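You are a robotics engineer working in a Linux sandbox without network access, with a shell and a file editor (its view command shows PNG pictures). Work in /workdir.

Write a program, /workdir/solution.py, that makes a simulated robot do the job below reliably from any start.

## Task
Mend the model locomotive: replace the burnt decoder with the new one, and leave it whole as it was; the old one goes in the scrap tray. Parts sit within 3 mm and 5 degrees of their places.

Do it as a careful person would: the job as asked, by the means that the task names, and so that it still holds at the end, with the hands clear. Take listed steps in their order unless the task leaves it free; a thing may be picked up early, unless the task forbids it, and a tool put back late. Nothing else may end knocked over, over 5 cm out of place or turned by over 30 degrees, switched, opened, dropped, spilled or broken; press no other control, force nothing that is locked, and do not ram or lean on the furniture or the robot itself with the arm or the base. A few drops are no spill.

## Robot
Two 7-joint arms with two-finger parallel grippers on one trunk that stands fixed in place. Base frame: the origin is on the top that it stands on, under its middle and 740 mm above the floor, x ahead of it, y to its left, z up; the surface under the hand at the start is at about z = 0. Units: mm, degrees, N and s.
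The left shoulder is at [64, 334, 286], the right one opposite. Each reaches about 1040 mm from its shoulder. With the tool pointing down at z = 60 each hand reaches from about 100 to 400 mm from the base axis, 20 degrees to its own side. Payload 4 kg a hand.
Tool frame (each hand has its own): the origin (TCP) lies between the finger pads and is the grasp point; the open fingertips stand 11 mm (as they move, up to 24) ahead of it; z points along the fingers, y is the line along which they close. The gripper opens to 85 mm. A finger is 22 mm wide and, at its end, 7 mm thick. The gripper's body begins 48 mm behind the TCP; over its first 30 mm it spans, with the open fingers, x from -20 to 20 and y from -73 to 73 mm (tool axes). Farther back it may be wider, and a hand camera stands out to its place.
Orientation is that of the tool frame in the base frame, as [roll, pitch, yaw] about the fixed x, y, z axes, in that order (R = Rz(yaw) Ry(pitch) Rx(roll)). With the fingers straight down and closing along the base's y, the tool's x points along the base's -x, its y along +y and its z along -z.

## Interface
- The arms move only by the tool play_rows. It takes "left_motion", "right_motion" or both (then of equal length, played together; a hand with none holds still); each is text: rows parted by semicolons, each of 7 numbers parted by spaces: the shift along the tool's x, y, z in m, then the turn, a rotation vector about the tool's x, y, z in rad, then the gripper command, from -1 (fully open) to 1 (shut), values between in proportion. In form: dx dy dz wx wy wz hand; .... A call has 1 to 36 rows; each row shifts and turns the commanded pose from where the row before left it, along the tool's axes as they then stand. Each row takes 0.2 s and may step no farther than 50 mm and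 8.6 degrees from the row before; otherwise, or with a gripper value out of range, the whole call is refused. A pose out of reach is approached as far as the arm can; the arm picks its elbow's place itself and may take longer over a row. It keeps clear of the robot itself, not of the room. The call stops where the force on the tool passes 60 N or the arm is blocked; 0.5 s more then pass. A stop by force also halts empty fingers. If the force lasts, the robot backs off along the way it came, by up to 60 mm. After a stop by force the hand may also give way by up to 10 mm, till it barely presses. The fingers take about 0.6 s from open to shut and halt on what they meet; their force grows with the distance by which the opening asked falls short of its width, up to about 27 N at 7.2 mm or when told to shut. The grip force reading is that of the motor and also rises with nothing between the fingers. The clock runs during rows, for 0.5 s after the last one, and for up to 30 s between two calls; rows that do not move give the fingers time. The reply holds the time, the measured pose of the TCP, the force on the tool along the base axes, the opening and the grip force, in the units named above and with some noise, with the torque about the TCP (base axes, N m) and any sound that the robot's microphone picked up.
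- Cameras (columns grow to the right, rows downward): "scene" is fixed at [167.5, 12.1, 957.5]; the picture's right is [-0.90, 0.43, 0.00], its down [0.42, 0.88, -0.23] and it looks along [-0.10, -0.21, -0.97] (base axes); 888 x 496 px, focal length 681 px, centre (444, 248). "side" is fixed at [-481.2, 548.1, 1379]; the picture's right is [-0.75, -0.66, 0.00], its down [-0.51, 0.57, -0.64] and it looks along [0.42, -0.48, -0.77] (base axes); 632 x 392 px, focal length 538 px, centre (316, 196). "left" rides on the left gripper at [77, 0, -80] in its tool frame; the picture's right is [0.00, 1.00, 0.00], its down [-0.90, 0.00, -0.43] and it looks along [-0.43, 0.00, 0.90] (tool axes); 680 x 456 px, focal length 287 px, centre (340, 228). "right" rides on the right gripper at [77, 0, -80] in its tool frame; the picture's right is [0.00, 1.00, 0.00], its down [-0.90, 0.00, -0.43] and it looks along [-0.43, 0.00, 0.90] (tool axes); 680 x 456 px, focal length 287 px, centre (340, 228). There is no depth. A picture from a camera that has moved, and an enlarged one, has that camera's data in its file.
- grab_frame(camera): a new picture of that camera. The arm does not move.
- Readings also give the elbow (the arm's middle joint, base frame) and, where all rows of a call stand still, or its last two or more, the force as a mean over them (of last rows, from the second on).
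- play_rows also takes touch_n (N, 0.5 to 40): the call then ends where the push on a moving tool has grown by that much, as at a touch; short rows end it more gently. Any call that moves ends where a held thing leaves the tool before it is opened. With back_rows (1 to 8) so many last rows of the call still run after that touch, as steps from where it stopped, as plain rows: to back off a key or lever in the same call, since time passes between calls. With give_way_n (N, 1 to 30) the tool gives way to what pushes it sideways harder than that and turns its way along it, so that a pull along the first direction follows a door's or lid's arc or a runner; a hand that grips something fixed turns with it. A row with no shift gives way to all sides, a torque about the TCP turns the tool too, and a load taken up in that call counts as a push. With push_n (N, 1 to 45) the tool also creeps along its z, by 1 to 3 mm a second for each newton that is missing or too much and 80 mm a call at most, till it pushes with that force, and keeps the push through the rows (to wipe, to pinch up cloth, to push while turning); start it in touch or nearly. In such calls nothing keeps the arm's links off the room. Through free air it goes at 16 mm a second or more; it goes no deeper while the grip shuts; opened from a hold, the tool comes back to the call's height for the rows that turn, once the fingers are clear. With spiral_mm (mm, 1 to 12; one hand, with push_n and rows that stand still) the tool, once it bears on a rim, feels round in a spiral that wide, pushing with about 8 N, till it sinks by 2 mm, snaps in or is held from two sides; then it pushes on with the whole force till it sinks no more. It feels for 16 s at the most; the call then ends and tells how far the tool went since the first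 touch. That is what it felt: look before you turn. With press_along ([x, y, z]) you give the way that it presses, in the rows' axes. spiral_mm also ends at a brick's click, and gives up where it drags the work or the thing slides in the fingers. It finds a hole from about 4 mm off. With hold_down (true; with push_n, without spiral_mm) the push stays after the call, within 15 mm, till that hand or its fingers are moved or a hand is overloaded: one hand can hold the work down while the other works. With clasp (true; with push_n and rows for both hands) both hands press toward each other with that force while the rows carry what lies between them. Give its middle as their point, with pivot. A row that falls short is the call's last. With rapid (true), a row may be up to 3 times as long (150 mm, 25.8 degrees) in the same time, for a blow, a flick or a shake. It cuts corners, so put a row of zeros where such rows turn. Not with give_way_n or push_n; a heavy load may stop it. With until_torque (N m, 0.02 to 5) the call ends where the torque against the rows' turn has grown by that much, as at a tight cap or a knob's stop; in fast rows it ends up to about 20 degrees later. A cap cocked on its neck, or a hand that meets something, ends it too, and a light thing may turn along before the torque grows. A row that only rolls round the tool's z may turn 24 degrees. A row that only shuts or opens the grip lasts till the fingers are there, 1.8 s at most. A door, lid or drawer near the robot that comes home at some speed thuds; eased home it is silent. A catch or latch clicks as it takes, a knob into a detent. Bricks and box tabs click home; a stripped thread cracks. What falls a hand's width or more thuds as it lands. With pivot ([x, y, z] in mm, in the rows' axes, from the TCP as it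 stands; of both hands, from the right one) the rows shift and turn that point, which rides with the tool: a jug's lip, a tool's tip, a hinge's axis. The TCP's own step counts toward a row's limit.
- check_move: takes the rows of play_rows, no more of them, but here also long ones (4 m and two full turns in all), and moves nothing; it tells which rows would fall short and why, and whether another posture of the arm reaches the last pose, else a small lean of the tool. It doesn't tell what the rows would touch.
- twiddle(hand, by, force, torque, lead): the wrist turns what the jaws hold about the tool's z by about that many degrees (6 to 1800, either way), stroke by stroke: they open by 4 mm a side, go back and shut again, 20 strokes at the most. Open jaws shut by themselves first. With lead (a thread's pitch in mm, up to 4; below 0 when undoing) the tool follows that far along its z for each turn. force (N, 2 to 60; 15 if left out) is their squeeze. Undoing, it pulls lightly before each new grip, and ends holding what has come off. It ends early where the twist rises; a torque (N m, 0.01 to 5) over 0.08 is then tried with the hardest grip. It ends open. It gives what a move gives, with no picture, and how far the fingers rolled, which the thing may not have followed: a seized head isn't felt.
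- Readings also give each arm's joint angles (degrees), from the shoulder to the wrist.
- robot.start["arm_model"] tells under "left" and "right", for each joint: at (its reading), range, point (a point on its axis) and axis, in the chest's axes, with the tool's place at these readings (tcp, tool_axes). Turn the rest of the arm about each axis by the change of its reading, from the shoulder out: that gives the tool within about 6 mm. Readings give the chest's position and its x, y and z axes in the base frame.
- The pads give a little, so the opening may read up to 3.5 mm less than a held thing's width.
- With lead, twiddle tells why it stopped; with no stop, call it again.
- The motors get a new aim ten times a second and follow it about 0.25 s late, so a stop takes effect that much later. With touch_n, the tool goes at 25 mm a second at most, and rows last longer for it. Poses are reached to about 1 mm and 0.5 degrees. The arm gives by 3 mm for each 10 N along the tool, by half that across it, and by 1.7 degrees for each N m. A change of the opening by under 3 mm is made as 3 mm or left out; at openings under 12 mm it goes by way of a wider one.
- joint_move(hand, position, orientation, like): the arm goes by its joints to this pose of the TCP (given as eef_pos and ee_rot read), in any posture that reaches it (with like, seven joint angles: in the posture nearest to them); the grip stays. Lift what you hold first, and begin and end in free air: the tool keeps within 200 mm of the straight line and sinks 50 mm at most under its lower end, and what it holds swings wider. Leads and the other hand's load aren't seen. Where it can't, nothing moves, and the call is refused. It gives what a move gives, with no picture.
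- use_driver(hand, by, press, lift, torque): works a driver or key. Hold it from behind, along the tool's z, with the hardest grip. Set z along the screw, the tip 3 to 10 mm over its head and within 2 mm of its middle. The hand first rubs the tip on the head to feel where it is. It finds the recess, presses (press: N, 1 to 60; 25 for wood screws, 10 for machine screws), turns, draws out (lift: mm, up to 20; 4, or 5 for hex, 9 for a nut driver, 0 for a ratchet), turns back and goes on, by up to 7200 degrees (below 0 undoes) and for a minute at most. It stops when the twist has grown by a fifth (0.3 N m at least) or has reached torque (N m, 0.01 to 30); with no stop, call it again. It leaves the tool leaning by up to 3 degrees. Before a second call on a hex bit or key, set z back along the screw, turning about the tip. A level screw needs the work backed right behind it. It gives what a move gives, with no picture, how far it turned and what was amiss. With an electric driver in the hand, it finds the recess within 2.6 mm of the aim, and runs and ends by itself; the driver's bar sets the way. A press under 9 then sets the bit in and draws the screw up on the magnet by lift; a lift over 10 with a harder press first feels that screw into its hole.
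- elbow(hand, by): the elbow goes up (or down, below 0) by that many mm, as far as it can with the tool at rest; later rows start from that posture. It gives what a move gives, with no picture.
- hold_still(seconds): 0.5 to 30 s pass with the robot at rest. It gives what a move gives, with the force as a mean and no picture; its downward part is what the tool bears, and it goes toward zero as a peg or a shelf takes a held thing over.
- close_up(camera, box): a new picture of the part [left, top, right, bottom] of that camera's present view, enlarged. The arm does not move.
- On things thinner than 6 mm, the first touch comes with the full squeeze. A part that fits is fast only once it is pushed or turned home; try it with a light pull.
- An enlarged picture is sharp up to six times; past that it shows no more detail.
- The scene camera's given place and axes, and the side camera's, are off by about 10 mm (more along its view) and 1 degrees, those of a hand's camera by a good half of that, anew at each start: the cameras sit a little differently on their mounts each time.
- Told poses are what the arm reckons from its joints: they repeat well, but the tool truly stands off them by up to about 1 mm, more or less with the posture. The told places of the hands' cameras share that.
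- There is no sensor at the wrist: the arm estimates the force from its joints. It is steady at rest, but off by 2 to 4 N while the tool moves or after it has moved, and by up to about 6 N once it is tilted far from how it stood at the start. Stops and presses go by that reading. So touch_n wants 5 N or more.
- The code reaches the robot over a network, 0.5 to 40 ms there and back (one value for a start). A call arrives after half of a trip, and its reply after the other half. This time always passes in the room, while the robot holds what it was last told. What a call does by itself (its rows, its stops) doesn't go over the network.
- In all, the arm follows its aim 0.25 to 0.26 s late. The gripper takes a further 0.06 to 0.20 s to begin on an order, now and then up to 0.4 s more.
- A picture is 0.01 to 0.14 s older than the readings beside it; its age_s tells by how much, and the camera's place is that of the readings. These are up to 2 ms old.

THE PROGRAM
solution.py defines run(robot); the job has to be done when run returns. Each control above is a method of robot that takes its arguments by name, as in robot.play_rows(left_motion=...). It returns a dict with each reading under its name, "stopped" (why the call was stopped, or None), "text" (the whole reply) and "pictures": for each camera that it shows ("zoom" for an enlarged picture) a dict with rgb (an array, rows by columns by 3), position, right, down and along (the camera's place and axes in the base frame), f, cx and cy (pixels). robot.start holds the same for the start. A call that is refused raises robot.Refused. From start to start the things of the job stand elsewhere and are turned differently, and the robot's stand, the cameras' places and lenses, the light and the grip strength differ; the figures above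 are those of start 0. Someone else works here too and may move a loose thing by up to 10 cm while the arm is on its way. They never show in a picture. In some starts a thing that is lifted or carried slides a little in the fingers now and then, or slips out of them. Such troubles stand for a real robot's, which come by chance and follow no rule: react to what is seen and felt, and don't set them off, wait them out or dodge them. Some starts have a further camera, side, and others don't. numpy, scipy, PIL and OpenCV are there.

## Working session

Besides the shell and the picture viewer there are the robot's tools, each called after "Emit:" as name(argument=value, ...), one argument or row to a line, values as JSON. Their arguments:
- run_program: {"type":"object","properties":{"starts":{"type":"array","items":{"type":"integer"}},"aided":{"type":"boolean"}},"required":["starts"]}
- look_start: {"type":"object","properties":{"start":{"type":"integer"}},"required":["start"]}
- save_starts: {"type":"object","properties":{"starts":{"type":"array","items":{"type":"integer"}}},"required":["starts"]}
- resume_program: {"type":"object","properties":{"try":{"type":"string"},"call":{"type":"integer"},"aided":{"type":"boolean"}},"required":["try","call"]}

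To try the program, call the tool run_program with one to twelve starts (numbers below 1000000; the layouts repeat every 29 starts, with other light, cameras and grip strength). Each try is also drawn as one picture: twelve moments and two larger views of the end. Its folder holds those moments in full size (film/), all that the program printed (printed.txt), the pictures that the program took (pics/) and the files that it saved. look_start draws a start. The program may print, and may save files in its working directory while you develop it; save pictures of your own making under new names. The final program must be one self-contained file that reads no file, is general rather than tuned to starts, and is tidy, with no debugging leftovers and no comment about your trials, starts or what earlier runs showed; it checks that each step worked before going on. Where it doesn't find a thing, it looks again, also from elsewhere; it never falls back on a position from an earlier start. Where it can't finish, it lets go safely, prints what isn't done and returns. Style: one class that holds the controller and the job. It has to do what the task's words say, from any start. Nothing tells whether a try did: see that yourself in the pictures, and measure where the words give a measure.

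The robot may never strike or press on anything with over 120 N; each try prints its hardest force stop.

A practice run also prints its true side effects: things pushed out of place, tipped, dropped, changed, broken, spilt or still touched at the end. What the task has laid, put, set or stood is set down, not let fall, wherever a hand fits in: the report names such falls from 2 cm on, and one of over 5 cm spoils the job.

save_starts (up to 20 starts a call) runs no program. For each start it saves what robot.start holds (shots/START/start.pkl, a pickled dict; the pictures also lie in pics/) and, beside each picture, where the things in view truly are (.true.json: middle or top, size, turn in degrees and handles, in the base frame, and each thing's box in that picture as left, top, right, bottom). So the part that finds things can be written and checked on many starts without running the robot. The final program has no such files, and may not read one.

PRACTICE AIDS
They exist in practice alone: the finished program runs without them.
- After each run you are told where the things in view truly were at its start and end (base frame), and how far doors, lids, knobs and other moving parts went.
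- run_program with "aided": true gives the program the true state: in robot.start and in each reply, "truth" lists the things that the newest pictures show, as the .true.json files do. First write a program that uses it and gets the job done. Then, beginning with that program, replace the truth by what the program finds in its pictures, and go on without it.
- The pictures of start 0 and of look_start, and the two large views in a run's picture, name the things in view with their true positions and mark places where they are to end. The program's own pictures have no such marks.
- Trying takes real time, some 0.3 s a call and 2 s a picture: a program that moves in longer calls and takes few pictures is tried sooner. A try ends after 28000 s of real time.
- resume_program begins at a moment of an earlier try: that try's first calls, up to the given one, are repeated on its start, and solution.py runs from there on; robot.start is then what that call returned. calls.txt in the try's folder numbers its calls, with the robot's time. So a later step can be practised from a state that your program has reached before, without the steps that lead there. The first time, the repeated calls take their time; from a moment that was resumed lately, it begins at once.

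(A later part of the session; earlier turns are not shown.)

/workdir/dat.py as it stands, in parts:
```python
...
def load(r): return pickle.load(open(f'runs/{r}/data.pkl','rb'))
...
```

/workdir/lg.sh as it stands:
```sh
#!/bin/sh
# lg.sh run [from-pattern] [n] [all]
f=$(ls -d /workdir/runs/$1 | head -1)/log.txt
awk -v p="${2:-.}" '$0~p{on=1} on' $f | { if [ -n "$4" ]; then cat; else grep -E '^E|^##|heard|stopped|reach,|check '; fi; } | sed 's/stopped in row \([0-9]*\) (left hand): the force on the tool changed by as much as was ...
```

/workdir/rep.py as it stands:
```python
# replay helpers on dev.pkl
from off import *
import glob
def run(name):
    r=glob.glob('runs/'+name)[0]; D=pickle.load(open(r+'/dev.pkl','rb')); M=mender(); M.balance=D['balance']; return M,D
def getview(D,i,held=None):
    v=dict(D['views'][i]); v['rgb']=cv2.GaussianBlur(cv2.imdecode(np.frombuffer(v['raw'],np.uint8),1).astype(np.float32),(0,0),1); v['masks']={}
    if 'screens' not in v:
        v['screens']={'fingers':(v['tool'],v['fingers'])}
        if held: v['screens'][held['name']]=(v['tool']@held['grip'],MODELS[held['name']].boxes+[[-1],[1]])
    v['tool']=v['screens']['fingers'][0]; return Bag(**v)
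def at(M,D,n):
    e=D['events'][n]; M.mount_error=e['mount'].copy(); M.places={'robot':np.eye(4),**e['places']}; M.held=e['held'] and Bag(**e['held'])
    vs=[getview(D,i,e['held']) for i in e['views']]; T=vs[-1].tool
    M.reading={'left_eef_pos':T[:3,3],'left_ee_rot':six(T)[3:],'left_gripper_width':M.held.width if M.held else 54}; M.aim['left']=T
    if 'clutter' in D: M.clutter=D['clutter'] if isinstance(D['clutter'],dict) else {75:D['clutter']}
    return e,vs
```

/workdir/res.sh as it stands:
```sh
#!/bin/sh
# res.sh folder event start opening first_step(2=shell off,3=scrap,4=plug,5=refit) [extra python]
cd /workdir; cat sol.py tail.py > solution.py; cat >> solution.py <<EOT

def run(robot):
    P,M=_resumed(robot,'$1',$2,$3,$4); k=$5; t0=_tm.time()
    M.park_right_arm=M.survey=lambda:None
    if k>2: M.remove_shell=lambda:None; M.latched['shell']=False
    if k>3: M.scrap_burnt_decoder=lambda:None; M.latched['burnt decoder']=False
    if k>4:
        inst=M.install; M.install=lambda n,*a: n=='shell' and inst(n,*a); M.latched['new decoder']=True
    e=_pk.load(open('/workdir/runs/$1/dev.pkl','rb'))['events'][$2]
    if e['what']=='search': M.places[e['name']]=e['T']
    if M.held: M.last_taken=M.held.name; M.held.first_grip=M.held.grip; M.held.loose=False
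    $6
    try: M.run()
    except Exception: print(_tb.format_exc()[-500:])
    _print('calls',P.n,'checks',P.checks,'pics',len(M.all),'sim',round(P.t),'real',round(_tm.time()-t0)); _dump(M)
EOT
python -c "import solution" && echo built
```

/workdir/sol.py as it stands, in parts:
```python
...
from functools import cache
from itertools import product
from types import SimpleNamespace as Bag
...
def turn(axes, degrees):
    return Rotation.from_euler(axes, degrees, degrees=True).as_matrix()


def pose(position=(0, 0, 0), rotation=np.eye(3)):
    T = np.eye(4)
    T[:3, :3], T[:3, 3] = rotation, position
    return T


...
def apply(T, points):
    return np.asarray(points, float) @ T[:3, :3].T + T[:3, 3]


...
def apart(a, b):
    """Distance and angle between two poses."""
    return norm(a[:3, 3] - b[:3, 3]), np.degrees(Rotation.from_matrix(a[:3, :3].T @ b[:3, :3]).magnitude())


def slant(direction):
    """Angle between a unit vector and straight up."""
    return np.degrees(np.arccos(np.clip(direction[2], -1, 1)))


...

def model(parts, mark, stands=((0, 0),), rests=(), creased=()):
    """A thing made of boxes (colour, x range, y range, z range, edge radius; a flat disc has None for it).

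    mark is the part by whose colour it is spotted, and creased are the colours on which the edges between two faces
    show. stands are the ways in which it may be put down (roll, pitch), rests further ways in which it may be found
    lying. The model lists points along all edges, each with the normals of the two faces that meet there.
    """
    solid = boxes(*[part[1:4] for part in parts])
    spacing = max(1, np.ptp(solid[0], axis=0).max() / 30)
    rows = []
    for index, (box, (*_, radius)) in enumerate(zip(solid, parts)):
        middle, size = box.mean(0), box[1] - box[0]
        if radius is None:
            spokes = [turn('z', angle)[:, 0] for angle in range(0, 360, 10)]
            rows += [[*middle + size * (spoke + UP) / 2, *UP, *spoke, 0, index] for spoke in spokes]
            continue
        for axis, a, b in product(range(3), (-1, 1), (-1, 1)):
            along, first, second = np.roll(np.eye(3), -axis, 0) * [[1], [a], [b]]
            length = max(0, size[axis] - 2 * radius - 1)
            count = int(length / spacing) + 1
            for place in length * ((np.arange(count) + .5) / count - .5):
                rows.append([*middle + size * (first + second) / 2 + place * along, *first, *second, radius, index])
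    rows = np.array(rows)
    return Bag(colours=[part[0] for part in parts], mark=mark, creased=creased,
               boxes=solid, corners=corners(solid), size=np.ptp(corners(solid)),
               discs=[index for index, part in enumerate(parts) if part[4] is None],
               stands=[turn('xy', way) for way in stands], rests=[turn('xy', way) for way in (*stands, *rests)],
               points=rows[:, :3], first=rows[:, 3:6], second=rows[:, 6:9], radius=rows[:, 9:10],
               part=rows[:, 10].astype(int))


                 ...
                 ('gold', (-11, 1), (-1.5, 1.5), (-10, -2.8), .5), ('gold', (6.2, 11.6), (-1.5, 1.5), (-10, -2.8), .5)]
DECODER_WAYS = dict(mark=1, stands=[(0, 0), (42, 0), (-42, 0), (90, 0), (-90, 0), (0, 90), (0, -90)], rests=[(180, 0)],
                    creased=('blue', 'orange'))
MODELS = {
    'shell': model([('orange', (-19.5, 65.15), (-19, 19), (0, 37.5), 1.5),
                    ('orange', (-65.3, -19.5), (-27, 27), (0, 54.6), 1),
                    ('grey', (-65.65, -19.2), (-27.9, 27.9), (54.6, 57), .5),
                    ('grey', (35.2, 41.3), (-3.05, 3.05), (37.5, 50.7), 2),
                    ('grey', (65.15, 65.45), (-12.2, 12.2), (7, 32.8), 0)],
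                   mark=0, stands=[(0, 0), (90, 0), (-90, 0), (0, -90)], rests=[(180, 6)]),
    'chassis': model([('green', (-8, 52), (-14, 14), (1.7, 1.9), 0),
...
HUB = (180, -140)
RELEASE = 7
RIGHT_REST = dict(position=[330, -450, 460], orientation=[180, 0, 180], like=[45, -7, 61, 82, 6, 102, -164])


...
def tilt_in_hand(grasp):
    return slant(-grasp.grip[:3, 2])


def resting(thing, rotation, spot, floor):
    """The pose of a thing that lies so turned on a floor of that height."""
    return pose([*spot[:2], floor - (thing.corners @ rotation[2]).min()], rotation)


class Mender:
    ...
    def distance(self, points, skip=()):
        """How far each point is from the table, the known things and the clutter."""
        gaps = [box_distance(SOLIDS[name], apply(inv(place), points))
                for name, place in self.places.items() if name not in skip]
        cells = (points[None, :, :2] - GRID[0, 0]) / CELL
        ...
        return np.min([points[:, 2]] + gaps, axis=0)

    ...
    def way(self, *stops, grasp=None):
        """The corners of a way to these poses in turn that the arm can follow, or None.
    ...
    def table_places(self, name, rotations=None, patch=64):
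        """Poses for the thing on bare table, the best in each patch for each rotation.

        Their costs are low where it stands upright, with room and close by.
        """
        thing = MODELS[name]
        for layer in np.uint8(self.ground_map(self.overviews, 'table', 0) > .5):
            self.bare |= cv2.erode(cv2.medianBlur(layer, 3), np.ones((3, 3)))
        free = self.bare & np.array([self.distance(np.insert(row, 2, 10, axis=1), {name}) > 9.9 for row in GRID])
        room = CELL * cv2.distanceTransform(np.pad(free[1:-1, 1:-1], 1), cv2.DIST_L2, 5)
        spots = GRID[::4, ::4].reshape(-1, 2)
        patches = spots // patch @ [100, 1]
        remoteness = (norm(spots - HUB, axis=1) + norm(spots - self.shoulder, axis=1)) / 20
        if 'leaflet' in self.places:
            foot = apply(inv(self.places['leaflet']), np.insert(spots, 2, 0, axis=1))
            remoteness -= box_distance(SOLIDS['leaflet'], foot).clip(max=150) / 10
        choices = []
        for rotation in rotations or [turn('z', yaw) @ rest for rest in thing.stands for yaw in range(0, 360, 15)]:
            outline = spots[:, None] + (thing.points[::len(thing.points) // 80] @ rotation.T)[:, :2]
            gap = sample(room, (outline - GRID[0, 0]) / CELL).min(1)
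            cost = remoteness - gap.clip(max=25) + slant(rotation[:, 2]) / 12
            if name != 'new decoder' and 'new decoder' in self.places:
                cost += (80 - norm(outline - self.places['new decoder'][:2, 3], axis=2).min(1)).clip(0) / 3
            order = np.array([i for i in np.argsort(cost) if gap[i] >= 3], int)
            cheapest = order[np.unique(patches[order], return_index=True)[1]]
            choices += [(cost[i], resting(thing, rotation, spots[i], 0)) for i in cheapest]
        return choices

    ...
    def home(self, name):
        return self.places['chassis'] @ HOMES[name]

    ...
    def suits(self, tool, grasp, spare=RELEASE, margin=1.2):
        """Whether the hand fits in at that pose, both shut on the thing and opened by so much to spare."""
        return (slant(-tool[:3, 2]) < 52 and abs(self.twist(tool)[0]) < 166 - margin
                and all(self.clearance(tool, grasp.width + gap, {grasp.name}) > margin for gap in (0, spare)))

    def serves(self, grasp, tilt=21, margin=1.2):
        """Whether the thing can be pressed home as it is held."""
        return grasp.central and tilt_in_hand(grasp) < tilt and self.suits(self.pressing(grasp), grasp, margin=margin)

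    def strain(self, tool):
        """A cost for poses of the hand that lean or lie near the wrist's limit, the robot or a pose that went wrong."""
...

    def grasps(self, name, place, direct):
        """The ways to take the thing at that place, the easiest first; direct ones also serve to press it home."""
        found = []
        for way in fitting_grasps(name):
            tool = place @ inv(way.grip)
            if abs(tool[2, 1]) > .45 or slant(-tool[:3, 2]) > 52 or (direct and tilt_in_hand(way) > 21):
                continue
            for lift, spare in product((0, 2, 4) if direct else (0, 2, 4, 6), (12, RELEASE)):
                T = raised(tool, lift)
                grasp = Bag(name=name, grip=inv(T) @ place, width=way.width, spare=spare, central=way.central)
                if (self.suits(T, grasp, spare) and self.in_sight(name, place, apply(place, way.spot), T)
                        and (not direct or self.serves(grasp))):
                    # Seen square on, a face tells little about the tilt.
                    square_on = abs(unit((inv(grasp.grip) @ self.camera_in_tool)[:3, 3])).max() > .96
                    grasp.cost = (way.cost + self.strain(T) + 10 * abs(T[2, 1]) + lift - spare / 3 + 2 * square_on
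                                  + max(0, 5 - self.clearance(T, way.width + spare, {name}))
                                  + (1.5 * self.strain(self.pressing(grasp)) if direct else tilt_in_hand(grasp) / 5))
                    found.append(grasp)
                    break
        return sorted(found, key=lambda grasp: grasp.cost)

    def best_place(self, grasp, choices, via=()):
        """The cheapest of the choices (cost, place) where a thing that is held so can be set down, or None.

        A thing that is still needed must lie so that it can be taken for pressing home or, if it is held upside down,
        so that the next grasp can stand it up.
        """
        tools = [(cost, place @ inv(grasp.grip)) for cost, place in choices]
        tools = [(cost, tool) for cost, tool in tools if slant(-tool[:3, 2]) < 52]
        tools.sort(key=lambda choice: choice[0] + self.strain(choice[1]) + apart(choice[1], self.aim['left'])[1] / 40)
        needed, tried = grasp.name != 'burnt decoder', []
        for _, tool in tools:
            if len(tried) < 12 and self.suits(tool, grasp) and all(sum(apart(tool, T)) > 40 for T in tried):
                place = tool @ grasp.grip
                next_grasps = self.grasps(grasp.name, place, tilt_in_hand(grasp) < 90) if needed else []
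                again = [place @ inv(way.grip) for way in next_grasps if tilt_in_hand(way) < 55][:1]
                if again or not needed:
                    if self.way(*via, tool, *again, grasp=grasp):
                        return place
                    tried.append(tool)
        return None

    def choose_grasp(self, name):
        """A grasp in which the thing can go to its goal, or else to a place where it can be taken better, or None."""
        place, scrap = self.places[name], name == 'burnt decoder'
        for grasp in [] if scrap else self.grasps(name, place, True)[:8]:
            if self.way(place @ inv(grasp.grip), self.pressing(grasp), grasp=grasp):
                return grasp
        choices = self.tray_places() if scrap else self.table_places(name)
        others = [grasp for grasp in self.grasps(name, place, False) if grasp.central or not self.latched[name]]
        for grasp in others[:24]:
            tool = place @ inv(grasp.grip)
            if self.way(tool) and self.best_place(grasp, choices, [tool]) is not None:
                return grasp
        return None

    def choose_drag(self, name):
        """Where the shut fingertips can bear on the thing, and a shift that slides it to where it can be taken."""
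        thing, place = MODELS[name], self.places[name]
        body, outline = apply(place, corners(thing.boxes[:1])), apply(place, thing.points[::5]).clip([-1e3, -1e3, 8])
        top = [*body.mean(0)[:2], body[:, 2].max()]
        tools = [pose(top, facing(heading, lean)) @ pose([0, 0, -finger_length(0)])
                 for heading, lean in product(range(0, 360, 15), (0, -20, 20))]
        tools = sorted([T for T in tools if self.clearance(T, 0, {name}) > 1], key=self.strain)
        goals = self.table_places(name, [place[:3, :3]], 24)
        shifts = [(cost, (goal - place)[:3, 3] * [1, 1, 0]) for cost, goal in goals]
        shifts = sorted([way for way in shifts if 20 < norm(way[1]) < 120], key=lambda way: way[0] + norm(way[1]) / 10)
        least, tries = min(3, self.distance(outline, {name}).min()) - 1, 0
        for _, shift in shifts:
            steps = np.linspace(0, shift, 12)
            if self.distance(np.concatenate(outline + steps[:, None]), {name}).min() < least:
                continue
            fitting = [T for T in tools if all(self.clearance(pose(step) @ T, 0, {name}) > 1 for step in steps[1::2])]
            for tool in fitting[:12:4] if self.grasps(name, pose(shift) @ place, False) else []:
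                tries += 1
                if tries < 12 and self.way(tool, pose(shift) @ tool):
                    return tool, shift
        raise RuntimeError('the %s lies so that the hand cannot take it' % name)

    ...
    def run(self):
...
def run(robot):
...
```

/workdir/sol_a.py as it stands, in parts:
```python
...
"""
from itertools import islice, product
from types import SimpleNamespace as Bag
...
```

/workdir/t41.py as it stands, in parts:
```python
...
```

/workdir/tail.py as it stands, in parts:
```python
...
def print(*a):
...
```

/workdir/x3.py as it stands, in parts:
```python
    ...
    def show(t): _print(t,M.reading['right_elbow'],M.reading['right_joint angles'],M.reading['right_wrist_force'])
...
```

```bash
cd /workdir && grep -n 'stands\|\.rests\|rests=' sol.py && python - <<'E'
s=open('sol.py').read()
def rep(old,new):
    global s
    assert s.count(old)==1,(s.count(old),old)
    s=s.replace(old,new)
rep("""def model(parts, mark, stands=((0, 0),), rests=(), creased=()):""","""def model(parts, mark, rests=((0, 0),), creased=()):""")
rep("""    show. stands are the ways in which it may be put down (roll, pitch), rests further ways in which it may be found
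    lying. The model lists points along all edges, each with the normals of the two faces that meet there.
""","""    show. rests are the ways in which it can lie (roll, pitch). The model lists points along all edges, each with the
    normals of the two faces that meet there.
""")
rep("""    return Bag(colours=[part[0] for part in parts], mark=mark, creased=creased,
""","""    return Bag(colours=[part[0] for part in parts], mark=mark, creased=creased, rests=[turn('xy', r) for r in rests],
""")
rep("""               stands=[turn('xy', way) for way in stands], rests=[turn('xy', way) for way in (*stands, *rests)],
""","")
rep("""DECODER_WAYS = dict(mark=1, stands=[(0, 0), (42, 0), (-42, 0), (90, 0), (-90, 0), (0, 90), (0, -90)], rests=[(180, 0)],
""","""DECODER_WAYS = dict(mark=1, rests=[(0, 0), (42, 0), (-42, 0), (90, 0), (-90, 0), (180, 0), (0, 90), (0, -90)],
""")
rep("""mark=0, stands=[(0, 0), (90, 0), (-90, 0), (0, -90)], rests=[(180, 6)]),""","""mark=0, rests=[(0, 0), (90, 0), (-90, 0), (0, -90), (180, 6)]),""")
rep("""for rest in thing.stands for""","""for rest in thing.rests for""")
rep("""def resting(thing, rotation, spot, floor):""","""def next_tilt(grasp):
    \"\"\"The greatest tilt in the hand that the next grasp may leave, if a thing held so is to get nearer to upright.\"\"\"
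    return 145 if tilt_in_hand(grasp) > 145 else 55 if tilt_in_hand(grasp) > 85 else LEVEL_ENOUGH


def resting(thing, rotation, spot, floor):""")
rep("""RELEASE = 7
""","""RELEASE = 7
LEVEL_ENOUGH = 21
""")
rep("""def serves(self, grasp, tilt=21, margin=1.2):""","""def serves(self, grasp, tilt=LEVEL_ENOUGH, margin=1.2):""")
rep("""(direct and tilt_in_hand(way) > 21):""","""(direct and tilt_in_hand(way) > LEVEL_ENOUGH):""")
rep("""        A thing that is still needed must lie so that it can be taken for pressing home or, if it is held upside down,
        so that the next grasp can stand it up.
""","""        A thing that is still needed must lie so that the next grasp can press it home, or at least turn it further up.
""")
rep("""        needed, tried = grasp.name != 'burnt decoder', []
""","""        needed, limit, tried = grasp.name != 'burnt decoder', next_tilt(grasp), []
""")
rep("""                next_grasps = self.grasps(grasp.name, place, tilt_in_hand(grasp) < 90) if needed else []
                again = [place @ inv(way.grip) for way in next_grasps if tilt_in_hand(way) < 55][:1]
""","""                next_grasps = self.grasps(grasp.name, place, limit == LEVEL_ENOUGH) if needed else []
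                again = [place @ inv(way.grip) for way in next_grasps if tilt_in_hand(way) < limit][:1]
""")
rep("""        for grasp in others[:24]:
""","""        for grasp in others[:24] if scrap else sorted(others, key=next_tilt):
""")
open('sol.py','w').write(s)
E
awk 'length>120' sol.py; python t41.py
```

```text
116:def model(parts, mark, stands=((0, 0),), rests=(), creased=()):
120:    show. stands are the ways in which it may be put down (roll, pitch), rests further ways in which it may be found
142:               stands=[turn('xy', way) for way in stands], rests=[turn('xy', way) for way in (*stands, *rests)],
153:DECODER_WAYS = dict(mark=1, stands=[(0, 0), (42, 0), (-42, 0), (90, 0), (-90, 0), (0, 90), (0, -90)], rests=[(180, 0)],
161:                   mark=0, stands=[(0, 0), (90, 0), (-90, 0), (0, -90)], rests=[(180, 6)]),
396:        """Whether nothing else stands between the camera of a hand at that pose and a point of the thing."""
636:        """Finds a thing that always stands on the table by its template; tells whether it did."""
698:        rests, floors = (thing.rests[:1], [DECK]) if on_rails else (thing.rests, [0, 12, DECK])
848:        Their costs are low where it stands upright, with room and close by.
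862:        for rotation in rotations or [turn('z', yaw) @ rest for rest in thing.stands for yaw in range(0, 360, 15)]:
877:                for rest, yaw, x, y in product(thing.rests, range(0, 360, 30), (0, -12, 12), (0, -9, 9))]
Still running in the background as job /tmp/bash_jobs.1000/0bb56fcc01c0 (pid 4530).
```

```bash
cat /tmp/bash_jobs.1000/0bb56fcc01c0/stdout | tail -30; kill -- -$(cat /tmp/bash_jobs.1000/0bb56fcc01c0/pid)
```

```text
116:def model(parts, mark, stands=((0, 0),), rests=(), creased=()):
120:    show. stands are the ways in which it may be put down (roll, pitch), rests further ways in which it may be found
142:               stands=[turn('xy', way) for way in stands], rests=[turn('xy', way) for way in (*stands, *rests)],
153:DECODER_WAYS = dict(mark=1, stands=[(0, 0), (42, 0), (-42, 0), (90, 0), (-90, 0), (0, 90), (0, -90)], rests=[(180, 0)],
161:                   mark=0, stands=[(0, 0), (90, 0), (-90, 0), (0, -90)], rests=[(180, 6)]),
396:        """Whether nothing else stands between the camera of a hand at that pose and a point of the thing."""
636:        """Finds a thing that always stands on the table by its template; tells whether it did."""
698:        rests, floors = (thing.rests[:1], [DECK]) if on_rails else (thing.rests, [0, 12, DECK])
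848:        Their costs are low where it stands upright, with room and close by.
862:        for rotation in rotations or [turn('z', yaw) @ rest for rest in thing.stands for yaw in range(0, 360, 15)]:
877:                for rest, yaw, x, y in product(thing.rests, range(0, 360, 30), (0, -12, 12), (0, -9, 9))]
```

```bash
cd /workdir && python - <<'E'
s=open('sol.py').read()
def rep(old,new):
    global s
    assert s.count(old)==1,(s.count(old),old)
    s=s.replace(old,new)
rep('''    def grasps(self, name, place, direct):
        """The ways to take the thing at that place, the easiest first; direct ones also serve to press it home."""
        found = []
''','''    def grasps(self, name, place, limit=181):
        """The ways to take the thing at that place so that it tilts by no more than limit in the hand, easiest first.

        With the limit LEVEL_ENOUGH they must also serve to press it home.
        """
        found, direct = [], limit == LEVEL_ENOUGH
''')
rep("""            if abs(tool[2, 1]) > .45 or slant(-tool[:3, 2]) > 52 or (direct and tilt_in_hand(way) > LEVEL_ENOUGH):
""","""            if abs(tool[2, 1]) > .45 or slant(-tool[:3, 2]) > MOST_LEAN or tilt_in_hand(way) > limit:
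""")
rep("""LEVEL_ENOUGH = 21
""","""LEVEL_ENOUGH = 21
MOST_LEAN = 52
""")
rep("""return (slant(-tool[:3, 2]) < 52 and""","""return (slant(-tool[:3, 2]) < MOST_LEAN and""")
a=s.index("        tools = [(cost, place @ inv(grasp.grip)) for cost, place in choices]"); b=s.index("    def choose_grasp")
s=s[:a]+'''        needed, limit = grasp.name != 'burnt decoder', next_tilt(grasp)
        tools = [(cost, place @ inv(grasp.grip)) for cost, place in choices
                 if not needed or slant(place[:3, 2]) < limit + MOST_LEAN]
        tools = [(cost, tool) for cost, tool in tools if slant(-tool[:3, 2]) < MOST_LEAN]
        tools.sort(key=lambda choice: choice[0] + self.strain(choice[1]) + apart(choice[1], self.aim['left'])[1] / 40)
        unreachable = []
        for tool in islice((tool for _, tool in tools if self.suits(tool, grasp)), 150):
            if len(unreachable) < 12 and all(sum(apart(tool, T)) > 40 for T in unreachable):
                place = tool @ grasp.grip
                again = [place @ inv(way.grip) for way in self.grasps(grasp.name, place, limit)[:1]] if needed else []
                if again or not needed:
                    if self.way(*via, tool, *again, grasp=grasp):
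                        return place
                    unreachable.append(tool)
        return None

'''+s[b:]
rep("from itertools import product","from itertools import islice, product")
rep("self.grasps(name, place, True)[:8]","self.grasps(name, place, LEVEL_ENOUGH)[:8]")
rep("for grasp in self.grasps(name, place, False) if","for grasp in self.grasps(name, place) if")
rep("self.grasps(name, pose(shift) @ place, False)","self.grasps(name, pose(shift) @ place)")
rep("""        for grasp in others[:24] if scrap else sorted(others, key=next_tilt):
""","""        for grasp in (others if scrap else sorted(others, key=next_tilt))[:24]:
""")
open('sol.py','w').write(s)
E
awk 'length>120' sol.py; timeout 500 python -u t41.py
```

```text
-- [ 192.   28.   11. -180.   -1.  -89.]
grasp 18 [193.  14.  25. 180. -49.  91.] 130 5
 place [136.  36.  15. -45. -90.   0.] tool [146.  26.  29. 180.  40. -45.]
grasp 18 [125.  47.  29. 180.  40. 135.] 50 5
 place [136.  28.  10.   0.   0.  75.] tool [ 140.   42.   26.  180.  -50. -105.]
grasp 30 [133.  29.  31. 180. -10. -15.] 10 0
-- [252.  28.  11. 180.   1. 101.]
grasp 18 [ 253.   25.   28. -180.    9.  -79.] 170 4
 place [136.  28.  11. 180.   0. 180.] tool [139.  28.  28. 180.  10.   0.]
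grasp 18 [136.  28.  26. 180.   0.  -0.] 180 6
 place [136.  28.  11. 180.   0. 180.] tool [136.  28.  26. 180.   0.  -0.]
grasp 18 [136.  28.  26. 180.   0.  -0.] 180 6
 place [136.  28.  10. 180.   0. 180.] tool [136.  28.  26. 180.   0.  -0.]
grasp 18 [136.  28.  26. 180.   0.  -0.] 180 6
 place [136.  28.  11. 180.   0. 180.] tool [136.  28.  26. 180.   0.  -0.]
-- [ 252. -172.   11. -179.   -0. -129.]
grasp 18 [ 254. -169.   28. -179.  -10. -129.] 170 4
 place [192.  28.  10. 180.   0.   0.] tool [189.  28.  28. 180. -10.   0.]
grasp 18 [ 192.   28.   26. -180.    0. -180.] 180 6
 place [136.  28.  11. 180.   0. 180.] tool [136.  28.  26. 180.   0.  -0.]
grasp 18 [136.  28.  26. 180.   0.  -0.] 180 6
 place [136.  28.  10. 180.   0. 180.] tool [136.  28.  26. 180.   0.  -0.]
grasp 18 [136.  28.  26. 180.   0.  -0.] 180 6
 place [136.  28.  11. 180.   0. 180.] tool [136.  28.  26. 180.   0.  -0.]
-- [  92.  -32.   11. -179.   -0. -159.]
grasp 18 [104. -28.  28. 179.  40.  20.] 140 4
 place [136.  36.  15. 105.  90.   0.] tool [ 140.   52.   27. -180.  -50. -105.]
grasp 18 [ 132.   21.   29.  180.   40. -105.] 50 4
 place [ 136.   28.   10.    0.    0. -105.] tool [ 140.   42.   26. -180.  -50. -105.]
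grasp 18 [ 137.   31.   32. -180.  -10. -105.] 10 0
-- [ 252.  -72.   11. -179.    0. -179.]
grasp 18 [ 240.  -72.   28. -179.   40. -179.] 140 6
 place [136.  36.  15.  75. -90.   0.] tool [ 140.   52.   27.  180.  -50. -105.]
grasp 18 [ 132.   21.   29.  180.   40. -105.] 50 4
 place [136.  28.  10.   0.   0.  75.] tool [ 140.   42.   26. -180.  -50. -105.]
grasp 30 [133.  29.  31. 180. -10. -15.] 10 0
```

```bash
cd /workdir && sed -i 's/    return 145 if tilt_in_hand(grasp) > 145 else 55 if/    return 135 if tilt_in_hand(grasp) > 145 else 45 if/' sol.py && cat > t41.py <<'E'
from rep import *
import warnings,sys; warnings.simplefilter('ignore')
from multiprocessing import Pool
def case(a):
    r,n,name,x,y,rest,yaw=a
    M,D=run(r); e,vs=at(M,D,n); M.overviews=[getview(D,i) for i in (0,1,2)]; M.held=None
    M.way=lambda *a,**k:True; M.latched={k:False for k in M.latched}
    P=resting(MODELS[name],turn('z',yaw)@MODELS[name].rests[rest],(x,y),0); M.places[name]=P
    if M.distance(apply(P,MODELS[name].points).clip([-1e3,-1e3,5]),{name}).min()<1: return None
    out='%s (%d,%d) rest%d yaw%d:'%(r[4:],x,y,rest,yaw); t=time.process_time()
    for i in range(6):
        g=M.choose_grasp(name)
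        if g is None:
            try: tool,shift=M.choose_drag(name)
            except RuntimeError: out+=' STUCK'; break
            M.places[name]=pose(shift)@M.places[name]; out+=' drag'; continue
        out+=' g%d/%d'%(g.width,round(tilt_in_hand(g)))
        if M.serves(g): out+=' OK'; break
        p=M.best_place(g,M.table_places(name)); M.places[name]=p; out+='>%d'%round(slant(p[:3,2]))
    return out+' cpu%d'%(time.process_time()-t)
if __name__=='__main__':
    rng=np.random.default_rng(int(sys.argv[1])); cases=[]
    for r in sys.argv[4:]:
        D=pickle.load(open('runs/'+r+'/dev.pkl','rb')); n=[i for i,e in enumerate(D['events']) if e['name']=='new decoder' and e['what']=='search' and 'shell' in e['places'] and e['places']['shell'][2,3]<20][0]
        name=sys.argv[2]
        for k in range(int(sys.argv[3])):
            cases.append((r,n,name,rng.uniform(60,300),rng.uniform(-300,40),rng.choice([3,4,5,5,6,7] if name!='shell' else [1,2,3,4]),rng.uniform(0,360)))
    with Pool(4) as p:
        for o in p.imap_unordered(case,cases):
            if o: print(o,flush=True)
E
nproc; OMP_NUM_THREADS=1 timeout 560 python -u t41.py 1 'new decoder' 12 046_start208 046_start202 046_start205 046_start207
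```

```text
2
start208 (182,23) rest3 yaw341: g30/70>42 g30/20 OK cpu8
start208 (233,-115) rest7 yaw99: g18/90>90 g18/50>0 g30/10 OK cpu15
start208 (108,-210) rest3 yaw270: g30/110>90 g30/70>42 g30/20 OK cpu16
start208 (98,29) rest5 yaw41: g18/130>90 g18/50>0 g30/10 OK cpu18
start202 (125,-297) rest7 yaw232: STUCK cpu4
start208 (280,-286) rest6 yaw165: g18/90>90 g18/50>0 g18/10 OK cpu15
start202 (232,-15) rest7 yaw77: g18/40>0 g18/10 OK cpu8
start208 (209,-35) rest5 yaw220: g18/180>180 g18/140>90 g18/40>0 g18/10 OK cpu27
start202 (213,-26) rest4 yaw346: g30/70>42 g30/10 OK cpu9
start202 (118,-38) rest7 yaw76: g18/90>90 g18/50>0 g18/10 OK cpu15
start205 (259,-278) rest6 yaw59: g18/90>90 g18/50>0 g18/20 OK cpu17
start208 (74,-81) rest5 yaw306: g30/150>180 g18/180>180 g18/140>90 g18/40>0 g18/10 OK cpu42
start205 (268,-85) rest5 yaw291: g18/130>90 g18/50>0 g18/20 OK cpu20
start205 (118,-212) rest4 yaw26: drag g30/70>42 g30/0 OK cpu11
start207 (245,-31) rest6 yaw214: g18/40>0 g30/0 OK cpu9
start207 (280,-65) rest6 yaw180: g18/50>0 g30/10 OK cpu9
start207 (86,-230) rest5 yaw113: g18/160>180 g18/140>90 g18/40>0 g18/10 OK cpu25
start207 (244,-121) rest7 yaw347: g18/90>90 g18/40>0 g18/10 OK cpu17
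start207 (293,-87) rest6 yaw187: g18/40>0 g30/0 OK cpu9
start207 (89,-50) rest6 yaw141: g18/100>90 g18/40>0 g30/0 OK cpu17
```

```bash
cd /workdir && sed -n '101,116p' runs/046_start208/log.txt | cut -c1-170; sed -i 's/M.install=lambda n,\*a: n==.shell. and inst(n,\*a)/M.install=lambda n: n=="shell" and inst(n)/' res.sh; sed -i "s/n==\"shell\" and/n=='shell' and/" res.sh; ./res.sh 046_start208 26 208 0 4
```

```text
E25 search new decoder [302.0 21.6 9.3 -92.7 -1.1 50.9] v[29, 30] like 0.48 cpu 11 truth [301.0, 22.0, 9.0] y51.0 t90
147   t228 p1 [298.2 27.7 108.3] [-179.8 0.0 -90.2] F[0.9 -0.4 0.7] w0.0  
149   t231 p15 [296.9 21.6 54.0] [-179.8 0.1 0.1] F[-1.4 -0.5 1.2] w0.0  
150   t234 p13 [297.3 21.6 41.6] [-179.8 0.1 0.1] F[-1.0 -0.8 2.8] w0.0 T5 stopped in row 12 (left hand): the force on the tool changed by as much as was asked; the comma
151   t240 p25 [202.8 29.0 39.3] [-179.8 0.0 0.1] F[-0.5 -1.3 1.3] w0.0  
152   t242 p6 [203.5 28.0 79.6] [-179.8 0.0 0.1] F[-1.0 0.1 -0.8] w0.0  
## Setback: there was no room to take the new decoder
153   t243 h1 [203.4 28.1 79.5] [-179.8 0.1 0.1] F[-1.1 0.1 -0.8] w0.0  
154   t244 p5 [203.2 28.5 124.6] [-179.8 0.0 0.1] F[-1.0 -0.2 -0.6] w0.0  
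155   t245 p1 [203.4 28.4 124.5] [-179.8 0.0 0.1] F[-0.3 -0.2 -0.4] w53.6  
158   t246 p3 [211.5 29.8 108.7] [-179.9 0.0 0.1] F[-0.7 -1.0 0.8] w53.6  
162   t250 p14 [210.7 29.5 108.6] [-179.7 0.2 -89.7] F[0.7 -1.3 0.7] w53.6  
E26 search new decoder [251.1 25.2 3.5 -1.7 -0.3 80.7] v[31, 32] like 0.78 cpu 4 truth [251.0, 26.0, 10.0] y81.0 t180
166   t256 p4 [251.4 28.8 104.4] [-179.7 0.2 -89.7] F[-0.8 -0.5 0.3] w53.6  
170   t262 p31 [251.3 28.8 104.5] [179.8 -0.1 44.8] F[-0.9 -1.2 1.3] w53.6  
E27 search new decoder [251.1 25.2 4.1 0.3 1.1 81.6] v[33, 34] like 0.64 cpu 4 truth [251.0, 26.0, 10.0] y81.0 t180
built
```

Emit:
resume_program(
  try="046_start208",
  call=154,
  aided=true,
)

```text
start 208: the program ran to its end; ended at 512 s after 175 calls; force stops 0; side effects: none; picture: runs/047_start208/film.png
truly, at the start (base frame, mm): new decoder middle [228.0, -9.0, 10.0], turned 64.0 degrees; locomotive shell middle [180.0, -220.0, 79.0], turned -90.0 degrees; scrap top [63.0, -155.0, 4.0], turned -120.0 degrees; locomotive leaflet middle [387.0, -288.0, 133.0], turned -95.0 degrees; locomotive chassis middle [180.0, -220.0, 46.0], turned -90.0 degrees; wiring chart middle [469.0, 295.0, 145.0], turned -90.0 degrees
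truly, at the end (base frame, mm): new decoder middle [180.0, -239.0, 64.0], turned -90.0 degrees; locomotive shell middle [180.0, -219.0, 79.0], turned -90.0 degrees; burnt decoder middle [65.0, -156.0, 14.0], turned -60.0 degrees; scrap top [63.0, -155.0, 4.0], turned -120.0 degrees; locomotive chassis middle [180.0, -219.0, 46.0], turned -90.0 degrees; locomotive leaflet middle [387.0, -288.0, 133.0], turned -95.0 degrees; scrap tray middle [63.0, -155.0, 11.0], turned -120.0 degrees; antistatic pad middle [160.0, -55.0, 6.0], turned -90.0 degrees; blue plug middle [179.0, 80.0, 7.0], turned -90.0 degrees; blue lead middle [65.0, 109.0, 3.0]; blue plug middle [179.0, 138.0, 7.0], turned -90.0 degrees
calls 175 checks 60 pics 33 sim 512 real 380
```

```bash
cd /workdir && ./lg.sh 047_start208 . 60
```

```text
## Done: parking the right arm
## Done: finding the things
## Done: taking the shell off
## Done: putting the burnt in the scrap tray
E0 search new [251.2 25.4 11.2 -179.6 0.2 81.4] v[0, 1] like 0.73 cpu 12 tr[251, 26, 10] y81.0 t180
 11   check row 11, 12, 13, 14 (row 11: joint 4 at its end (1 is at the shoulder); short by 4.0 mm and 12.0 degrees
 12   check row 10, 11, 12, 13 (row 10: joint 4 at its end (1 is at the shoulder); short by 12.0 mm and 54.0 degrees ALT
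   ... 10 checks
## pick new w18 tool [249 11 26 -179 -50 81]
E1 track new [251.3 24.8 11.5 -179.8 -0.3 81] v[2] share 0.75 tr[251, 26, 10] y81.0 t180
E2 track new [251.2 24.9 10.8 179.8 -0.4 81.2] v[3] share 0.82 tr[251, 26, 10] y81.0 t180
E3 grip new [252.6 24.7 40.6 179.9 -0.4 80.9] v[4] in hand [-1.6 0.6 20.5 -179.9 -50.1 -0.1] tr[252, 26, 40] y81.0 t180
 35   check row 9, 10, 11 (row 9: joint 4 at its end (1 is at the shoulder); short by 12.0 mm and 32.0 degrees
 36   check row 9, 10, 11 (row 9: joint 4 at its end (1 is at the shoulder); short by 12.0 mm and 29.0 degrees
E4 grip new [95.9 -69.2 49.1 -4.7 88.5 -139.7] v[5] in hand [-2.4 0.9 21.5 -179.9 -51.6 -0.4] tr[96, -69, 49] y-113.0 t90
 43   t314 p5 [106.4 -56.6 31.3] [179.4 38.3 44.4] F[0.7 -1.3 3] w18.0 T6 TOUCH row 5
E5 grip new [96.3 -68.0 15.8 122.9 89.8 -12.1] v[6] in hand [-2.4 0.8 21.6 -179.9 -51.6 -0.4] tr[97, -67, 15] y26.0 t91
E6 search new [97.7 -67.6 16.3 -23.6 89.2 -158.4] v[7, 8] like 0.81 cpu 9 tr[97, -67, 15] y-135.0 t90
 57   check row 6, 7, 8, 9 (row 6: joint 4 at its end (1 is at the shoulder); short by 37.0 mm and 25.0 degrees ALT
## pick new w18 tool [87 -79 35 180 39 -135]
E7 track new [98.8 -67.3 14.9 -156.2 89.8 68.5] v[9] share 0.90 tr[97, -67, 15] y-135.0 t90
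E8 track new [97.8 -68.2 14.8 4.6 89.0 -131.5] v[10] share 0.48 tr[97, -67, 15] y-135.0 t90
E9 grip new [101.4 -65.7 43.5 -1.3 83.7 -137.1] v[11] in hand [-2.7 -1.1 27.5 -0.3 -44.8 0.2] tr[98, -68, 45] y-74.0 t90
 71   check row 3, 4, 5, 6 (row 3: joint 4 at its end (1 is at the shoulder); short by 18.0 mm and 12.0 degrees ALT
E10 grip new [137.2 36.6 46.2 0.4 0.2 165.4] v[12] in hand [-2.0 -0.8 25.3 -0.1 -44.9 -0.1] tr[138, 37, 48] y165.0 t6
E11 search new [138.0 35.7 10.5 -2.6 -0.4 165.3] v[13, 14] like 0.89 cpu 4 tr[137, 36, 10] y165.0 t0
## pick new w18 tool [144 33 32 177 -20 166]
E12 track new [137.7 35.6 10.7 -2.4 -0.4 165] v[15] share 0.83 tr[137, 36, 10] y165.0 t0
E13 track new [137.8 35.6 10.3 -2.0 0.3 164.9] v[16] share 0.96 tr[137, 36, 10] y165.0 t0
E14 grip new [137.5 35.6 39.9 -1.1 -0.2 165.7] v[17] in hand [-1.1 -0.9 22.5 1.1 -19.4 -0.9] tr[137, 36, 40] y165.0 t0
E15 board chassis [181.3 -220.2 49.9 0.0 0.3 -90.4] v[18] share 0.99 tr[180, -220, 46] y-90.0 t0
E16 grip new [181.3 -224.9 125.2 0.3 -1.1 -90.7] v[19] in hand [0.8 -1.3 23.0 1.2 -19.1 -0.8] tr[181, -224, 125] y-91.0 t1
E17 grip new [181.2 -239.8 92.0 0.3 0.2 -90.2] v[20] in hand [0.7 -1.2 23.0 1.2 -19.1 -0.7] tr[181, -239, 92] y-90.0 t1
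112   t414 p11 [180.2 -232.5 91.7] [179.3 -18.9 -90.7] F[-1.1 -0.5 2.1] w18.0 T6 TOUCH row 9
113   t418 p3 [180.2 -231.1 85.2] [179.1 -19.7 -90.5] F[-2.4 0.6 3.3] w18.0  the left tool went since the first touch: [0, 1.1, -5.9] | heard: snap | stopped in row 3 (left ha
E18 search new [181.2 -239.8 64.2 1.6 -0.7 -89.7] v[21, 22] like 0.79 cpu 4 tr[180, -239, 64] y-90.0 t0
E19 board chassis [181.4 -219.6 51.2 -0.0 -0.4 -90.2] v[21, 22] share 0.81 tr[180, -219, 46] y-90.0 t0
## Done: plugging the new in
E20 search shell [384.4 2.8 0.3 0.2 0.0 -0.2] v[23, 24] like 0.91 cpu 4 tr[384, 3, 29] y0.0 t0
## pick shell w38 tool [387 3 27 -180 0 -0]
E21 track shell [384.6 2.9 0.5 -0.0 -0.1 -0.2] v[25] share 0.95 tr[384, 3, 29] y0.0 t0
E22 track shell [384.8 2.9 0.6 -0.1 0.1 -0.3] v[26] share 1.00 tr[384, 3, 29] y0.0 t0
E23 grip shell [384.2 3.2 30.2 -0.0 0.1 -0.4] v[27] in hand [-3.6 0.0 26.5 0.4 -0.0 -0] tr[383, 3, 58] y0.0 t0
E24 board chassis [181.1 -219.5 49.2 0.0 0.2 -90.2] v[28] share 1.00 tr[180, -219, 46] y-90.0 t0
E25 grip shell [182.3 -147.0 110.0 0.3 -0.6 -90] v[29] in hand [-4.1 -1.3 27.0 0.7 -0.1 -0.1] tr[181, -146, 138] y-90.0 t1
E26 grip shell [180.4 -219.5 78.9 0.2 0.0 -90.4] v[30] in hand [-4.0 -1.3 27.0 0.7 -0.1 -0.1] tr[179, -218, 107] y-90.0 t0
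162   t496 p13 [180.0 -223.6 79.1] [179.6 -0.1 -90.5] F[-0.9 -0.6 3.2] w38.1 T6 TOUCH row 13
163   t500 p13 [180.1 -223.8 77.6] [179.7 0.1 -90.4] F[-1.4 5.2 22.8] w38.1 T30 heard: snap
E27 search shell [181.4 -220.3 51.2 0.2 -0.1 -90.2] v[31, 32] like 0.92 cpu 2 tr[180, -219, 79] y-90.0 t0
## Done: putting the shell back on
```

```bash
cd /workdir && sed -i 's/Pool(4)/Pool(2)/' t41.py
OMP_NUM_THREADS=1 timeout 560 python -u t41.py 2 shell 30 046_start208 046_start202 046_start205 046_start207
```

```text
start208 (165,3) rest3 yaw220: g38/50>0 g38/20 OK cpu9
start208 (131,15) rest3 yaw282: g38/90>90 g38/50>0 g38/20 OK cpu18
start202 (70,-62) rest3 yaw175: g38/50>0 g38/0 OK cpu8
start205 (203,36) rest1 yaw346: g46/50>0 g38/0 OK cpu9
start207 (288,-36) rest3 yaw293: g38/40>0 g38/0 OK cpu8
start208 (180,18) rest4 yaw206: drag drag drag drag drag drag cpu59
start207 (264,-38) rest1 yaw238: STUCK cpu4
start207 (231,-145) rest1 yaw101: drag drag drag drag drag drag cpu27
start207 (263,-75) rest2 yaw289: drag drag drag drag drag drag cpu33
start207 (62,-233) rest3 yaw4: g55/50>0 g38/0 OK cpu8
start207 (217,0) rest3 yaw224: g38/50>0 g38/0 OK cpu8
start207 (267,-216) rest3 yaw143: g38/90>90 g38/50>0 g38/0 OK cpu16
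```

```bash
cd /workdir && for d in runs/025_start13 runs/025_start15 runs/025_start16 runs/029_start4 runs/037_start109; do echo "== $d"; grep -A14 'left the tool' $d/log.txt | grep -E '^E|left the tool; ' | grep -v '^##' | cut -c1-150 | head -5; done; grep -h -E '^E.*(search|track) shell' runs/02[5-9]*/log.txt runs/03*/log.txt runs/04*/log.txt | grep -v ' t[0-9]$' | cut -c1-160 | head -20
```

```text
== runs/025_start13
 35   t72 p24 [216.1 -64.3 180.1] [-179.8 -0.3 -64.2] F[-1.2 0.3 0.2] w0.0  stopped in row 12 (left hand): the held thing left the tool; the commanded
E11 search shell [163.1 -68.3 25.5 94.9 1.5 1.8] v[9, 10, 11] like 0.74 cpu 4 truth [165.0, -79.0, 31.0] y-179.0 t90
E12 search shell [166.8 -106.1 27.9 -86.0 -1.0 0.7] v[12, 13] like 0.67 cpu 3 truth [165.0, -79.0, 31.0] y-179.0 t90
E13 search shell [166.6 -70.3 31.6 90.2 -6.8 1.1] v[14, 15] like 0.67 cpu 3 truth [165.0, -79.0, 31.0] y-179.0 t90
== runs/025_start15
 32   t68 p22 [109.4 28.1 115.9] [179.8 0.1 -0.1] F[1.0 -0.8 0.1] w0.0  heard: thud | stopped in row 19 (left hand): the held thing left the tool; the
E11 search shell [151.1 36.7 -1.0 -1.2 -0.3 1.9] v[9, 10, 11] like 0.82 cpu 4 truth [150.0, 38.0, 29.0] y2.0 t0
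E12 search shell [150.9 37.4 -0.3 0.1 0.1 2.0] v[12, 13] like 0.90 cpu 3 truth [150.0, 38.0, 29.0] y2.0 t0
== runs/025_start16
 37   t78 p5 [249.2 16.7 137.9] [-179.0 0.8 179.9] F[-0.4 -3.4 -2.9] w54.2  stopped in row 5 (left hand): the held thing left the tool; the commanded 
E11 search shell [251.1 -17.1 54.6 0.2 25.0 -90.2] v[9, 10, 11] like 0.83 cpu 4 truth [249.0, -28.0, 80.0] y-90.0 t25
E12 search shell [250.6 -16.7 54.8 0.3 24.7 -90.1] v[12, 13] like 0.81 cpu 4 truth [249.0, -28.0, 80.0] y-90.0 t25
E13 search burnt decoder [182.5 -240.0 62.7 0.3 -0.1 -89.8] v[14, 15] like 0.26 cpu 0
== runs/029_start4
125   t169 p20 [269.7 -271.9 97.7] [-179.8 -0.6 -170.9] F[0.3 -0.1 -0.3] w0.0  stopped in row 4 (left hand): the held thing left the tool; the command
E26 search new decoder [280.1 -276.8 9.3 2.3 2.6 -179.6] v[27, 28, 29] like 0.76 cpu 6 truth [280.0, -276.0, 10.0] y179.0 t0
E27 search new decoder [279.8 -275.9 11.5 -0.4 -0.1 179.3] v[30, 31] like 0.90 cpu 37 truth [280.0, -276.0, 10.0] y179.0 t0
209   t334 p22 [153.4 -4.7 149.2] [180.0 -0.4 -16.8] F[0.0 0.6 -0.1] w0.0  heard: thud | stopped in row 7 (left hand): the held thing left the tool; t
E40 search shell [138.9 -0.3 -1.0 -0.7 -0.4 -0.7] v[45, 46, 47] like 0.86 cpu 12 truth [138.0, -1.0, 29.0] y0.0 t0
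== runs/037_start109
128   t170 p15 [236.7 -248.5 107.2] [179.9 -0.1 -134.2] F[-0.8 -1.2 -0.8] w0.0  stopped in row 6 (left hand): the held thing left the tool; the comman
E26 search new decoder [260.9 -280.9 5.4 43.4 0.8 -179.1] v[27, 28, 29] like 0.74 cpu 7 truth [260.0, -277.0, 8.0] y-177.0 t41
E27 search new decoder [260.1 -276.0 8.3 -42.3 -1.0 -177.1] v[30, 31] like 0.89 cpu 4 truth [260.0, -277.0, 8.0] y-177.0 t41
E11 search shell [163.1 -68.3 25.5 94.9 1.5 1.8] v[9, 10, 11] like 0.74 cpu 4 truth [165.0, -79.0, 31.0] y-179.0 t90
E12 search shell [166.8 -106.1 27.9 -86.0 -1.0 0.7] v[12, 13] like 0.67 cpu 3 truth [165.0, -79.0, 31.0] y-179.0 t90
E13 search shell [166.6 -70.3 31.6 90.2 -6.8 1.1] v[14, 15] like 0.67 cpu 3 truth [165.0, -79.0, 31.0] y-179.0 t90
E14 search shell [167.1 -106.3 28.6 -86.5 0.2 0.7] v[16, 17] like 0.68 cpu 3 truth [165.0, -79.0, 31.0] y-179.0 t90
E15 search shell [166.6 -70.1 31.6 90.7 -6.9 1.1] v[18, 19] like 0.66 cpu 3 truth [165.0, -79.0, 31.0] y-179.0 t90
E16 search shell [167.6 -107.3 30.2 -90.0 -0.7 1.1] v[20, 21] like 0.68 cpu 4 truth [165.0, -79.0, 31.0] y-179.0 t90
E11 search shell [251.1 -17.1 54.6 0.2 25.0 -90.2] v[9, 10, 11] like 0.83 cpu 4 truth [249.0, -28.0, 80.0] y-90.0 t25
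E12 search shell [250.6 -16.7 54.8 0.3 24.7 -90.1] v[12, 13] like 0.81 cpu 4 truth [249.0, -28.0, 80.0] y-90.0 t25
```

```bash
cd /workdir && python - <<'E'
import pickle
D=pickle.load(open('runs/025_start13/dev.pkl','rb'))
print(D['views'][0].keys(), type(D['clutter']))
for i,e in enumerate(D['events'][:13]): print(i,e['what'],e['name'],list(e['places']),bool(e['held']))
E
grep -n '' runs/025_start13/calls.txt | sed -n '33,38p'; ls runs | grep -E '^02[6-9].*13'
```

```text
dict_keys(['f', 'centre', 'size', 'told', 'screens', 'raw', 'id', 'truth', 'call']) <class 'dict'>
0 flat leaflet ['robot', 'leaflet'] False
1 search shell ['robot', 'leaflet'] False
2 cal shell ['robot', 'leaflet', 'shell'] False
3 cal shell ['robot', 'leaflet', 'shell'] False
4 flat leaflet ['robot', 'leaflet', 'shell', 'chassis', 'burnt decoder'] False
5 flat pad ['robot', 'leaflet', 'shell', 'chassis', 'burnt decoder', 'pad'] False
6 flat tray ['robot', 'leaflet', 'shell', 'chassis', 'burnt decoder', 'pad', 'tray'] False
7 search new decoder ['robot', 'leaflet', 'shell', 'chassis', 'burnt decoder', 'pad', 'tray'] False
8 track shell ['robot', 'leaflet', 'shell', 'chassis', 'burnt decoder', 'pad', 'tray', 'new decoder'] False
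9 track shell ['robot', 'leaflet', 'shell', 'chassis', 'burnt decoder', 'pad', 'tray', 'new decoder'] False
10 grip shell ['robot', 'leaflet', 'chassis', 'burnt decoder', 'pad', 'tray', 'new decoder'] True
11 search shell ['robot', 'leaflet', 'chassis', 'burnt decoder', 'pad', 'tray', 'new decoder'] False
12 search shell ['robot', 'leaflet', 'chassis', 'burnt decoder', 'pad', 'tray', 'new decoder', 'shell'] False
33:33 66.3 s close_up
34:34 68.9 s check_move
35:35 71.7 s play_rows
36:36 72.6 s play_rows
37:37 73.8 s play_rows
38:38 74.5 s play_rows
026_start13
```

```bash
cd /workdir && ./res.sh 025_start13 11 13 0 2 "M.latched['shell']=False; del M.places['shell']"
```

```text
built
```

Emit:
resume_program(
  try="025_start13",
  call=35,
  aided=true,
)

```text
start 13: the program ran to its end; ended at 576 s after 406 calls; force stops 0; side effects: none; picture: runs/048_start13/film.png
truly, at the start (base frame, mm): new decoder middle [254.0, -288.0, 10.0], turned 112.0 degrees; locomotive shell middle [180.0, -219.0, 79.0], turned -90.0 degrees; scrap top [75.0, -128.0, 4.0], turned -82.0 degrees; locomotive leaflet middle [415.0, -275.0, 133.0], turned -93.0 degrees; locomotive chassis middle [180.0, -220.0, 46.0], turned -90.0 degrees
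truly, at the end (base frame, mm): new decoder middle [180.0, -239.0, 64.0], turned -91.0 degrees; locomotive shell middle [165.0, -45.0, 25.0], turned 176.0 degrees; burnt decoder middle [45.0, -131.0, 14.0], turned -15.0 degrees; scrap top [43.0, -131.0, 4.0], turned -74.0 degrees; antistatic pad middle [159.0, -53.0, 6.0], turned -90.0 degrees; blue plug middle [178.0, 80.0, 7.0], turned -90.0 degrees; scrap tray middle [43.0, -131.0, 11.0], turned -74.0 degrees; locomotive chassis middle [180.0, -219.0, 46.0], turned -91.0 degrees; blue lead middle [65.0, 109.0, 3.0]; blue plug middle [178.0, 138.0, 7.0], turned -90.0 degrees; yellow plug middle [176.0, 204.0, 7.0], turned -90.0 degrees; yellow lead middle [65.0, 233.0, 3.0]; yellow plug middle [176.0, 262.0, 7.0], turned -90.0 degrees; locomotive leaflet middle [415.0, -275.0, 133.0], turned -93.0 degrees
Setback: there was no room to take the shell
Setback: there was no room to take the shell
Setback: there was no room to take the shell
Setback: there was no room to take the shell
Setback: there was no room to take the shell
Setback: there was no room to take the shell
Setback: there was no room to take the shell
Setback: there was no room to take the shell
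Setback: there was no room to take the shell
Not done: putting the shell back on
calls 406 checks 202 pics 62 sim 576 real 861
```

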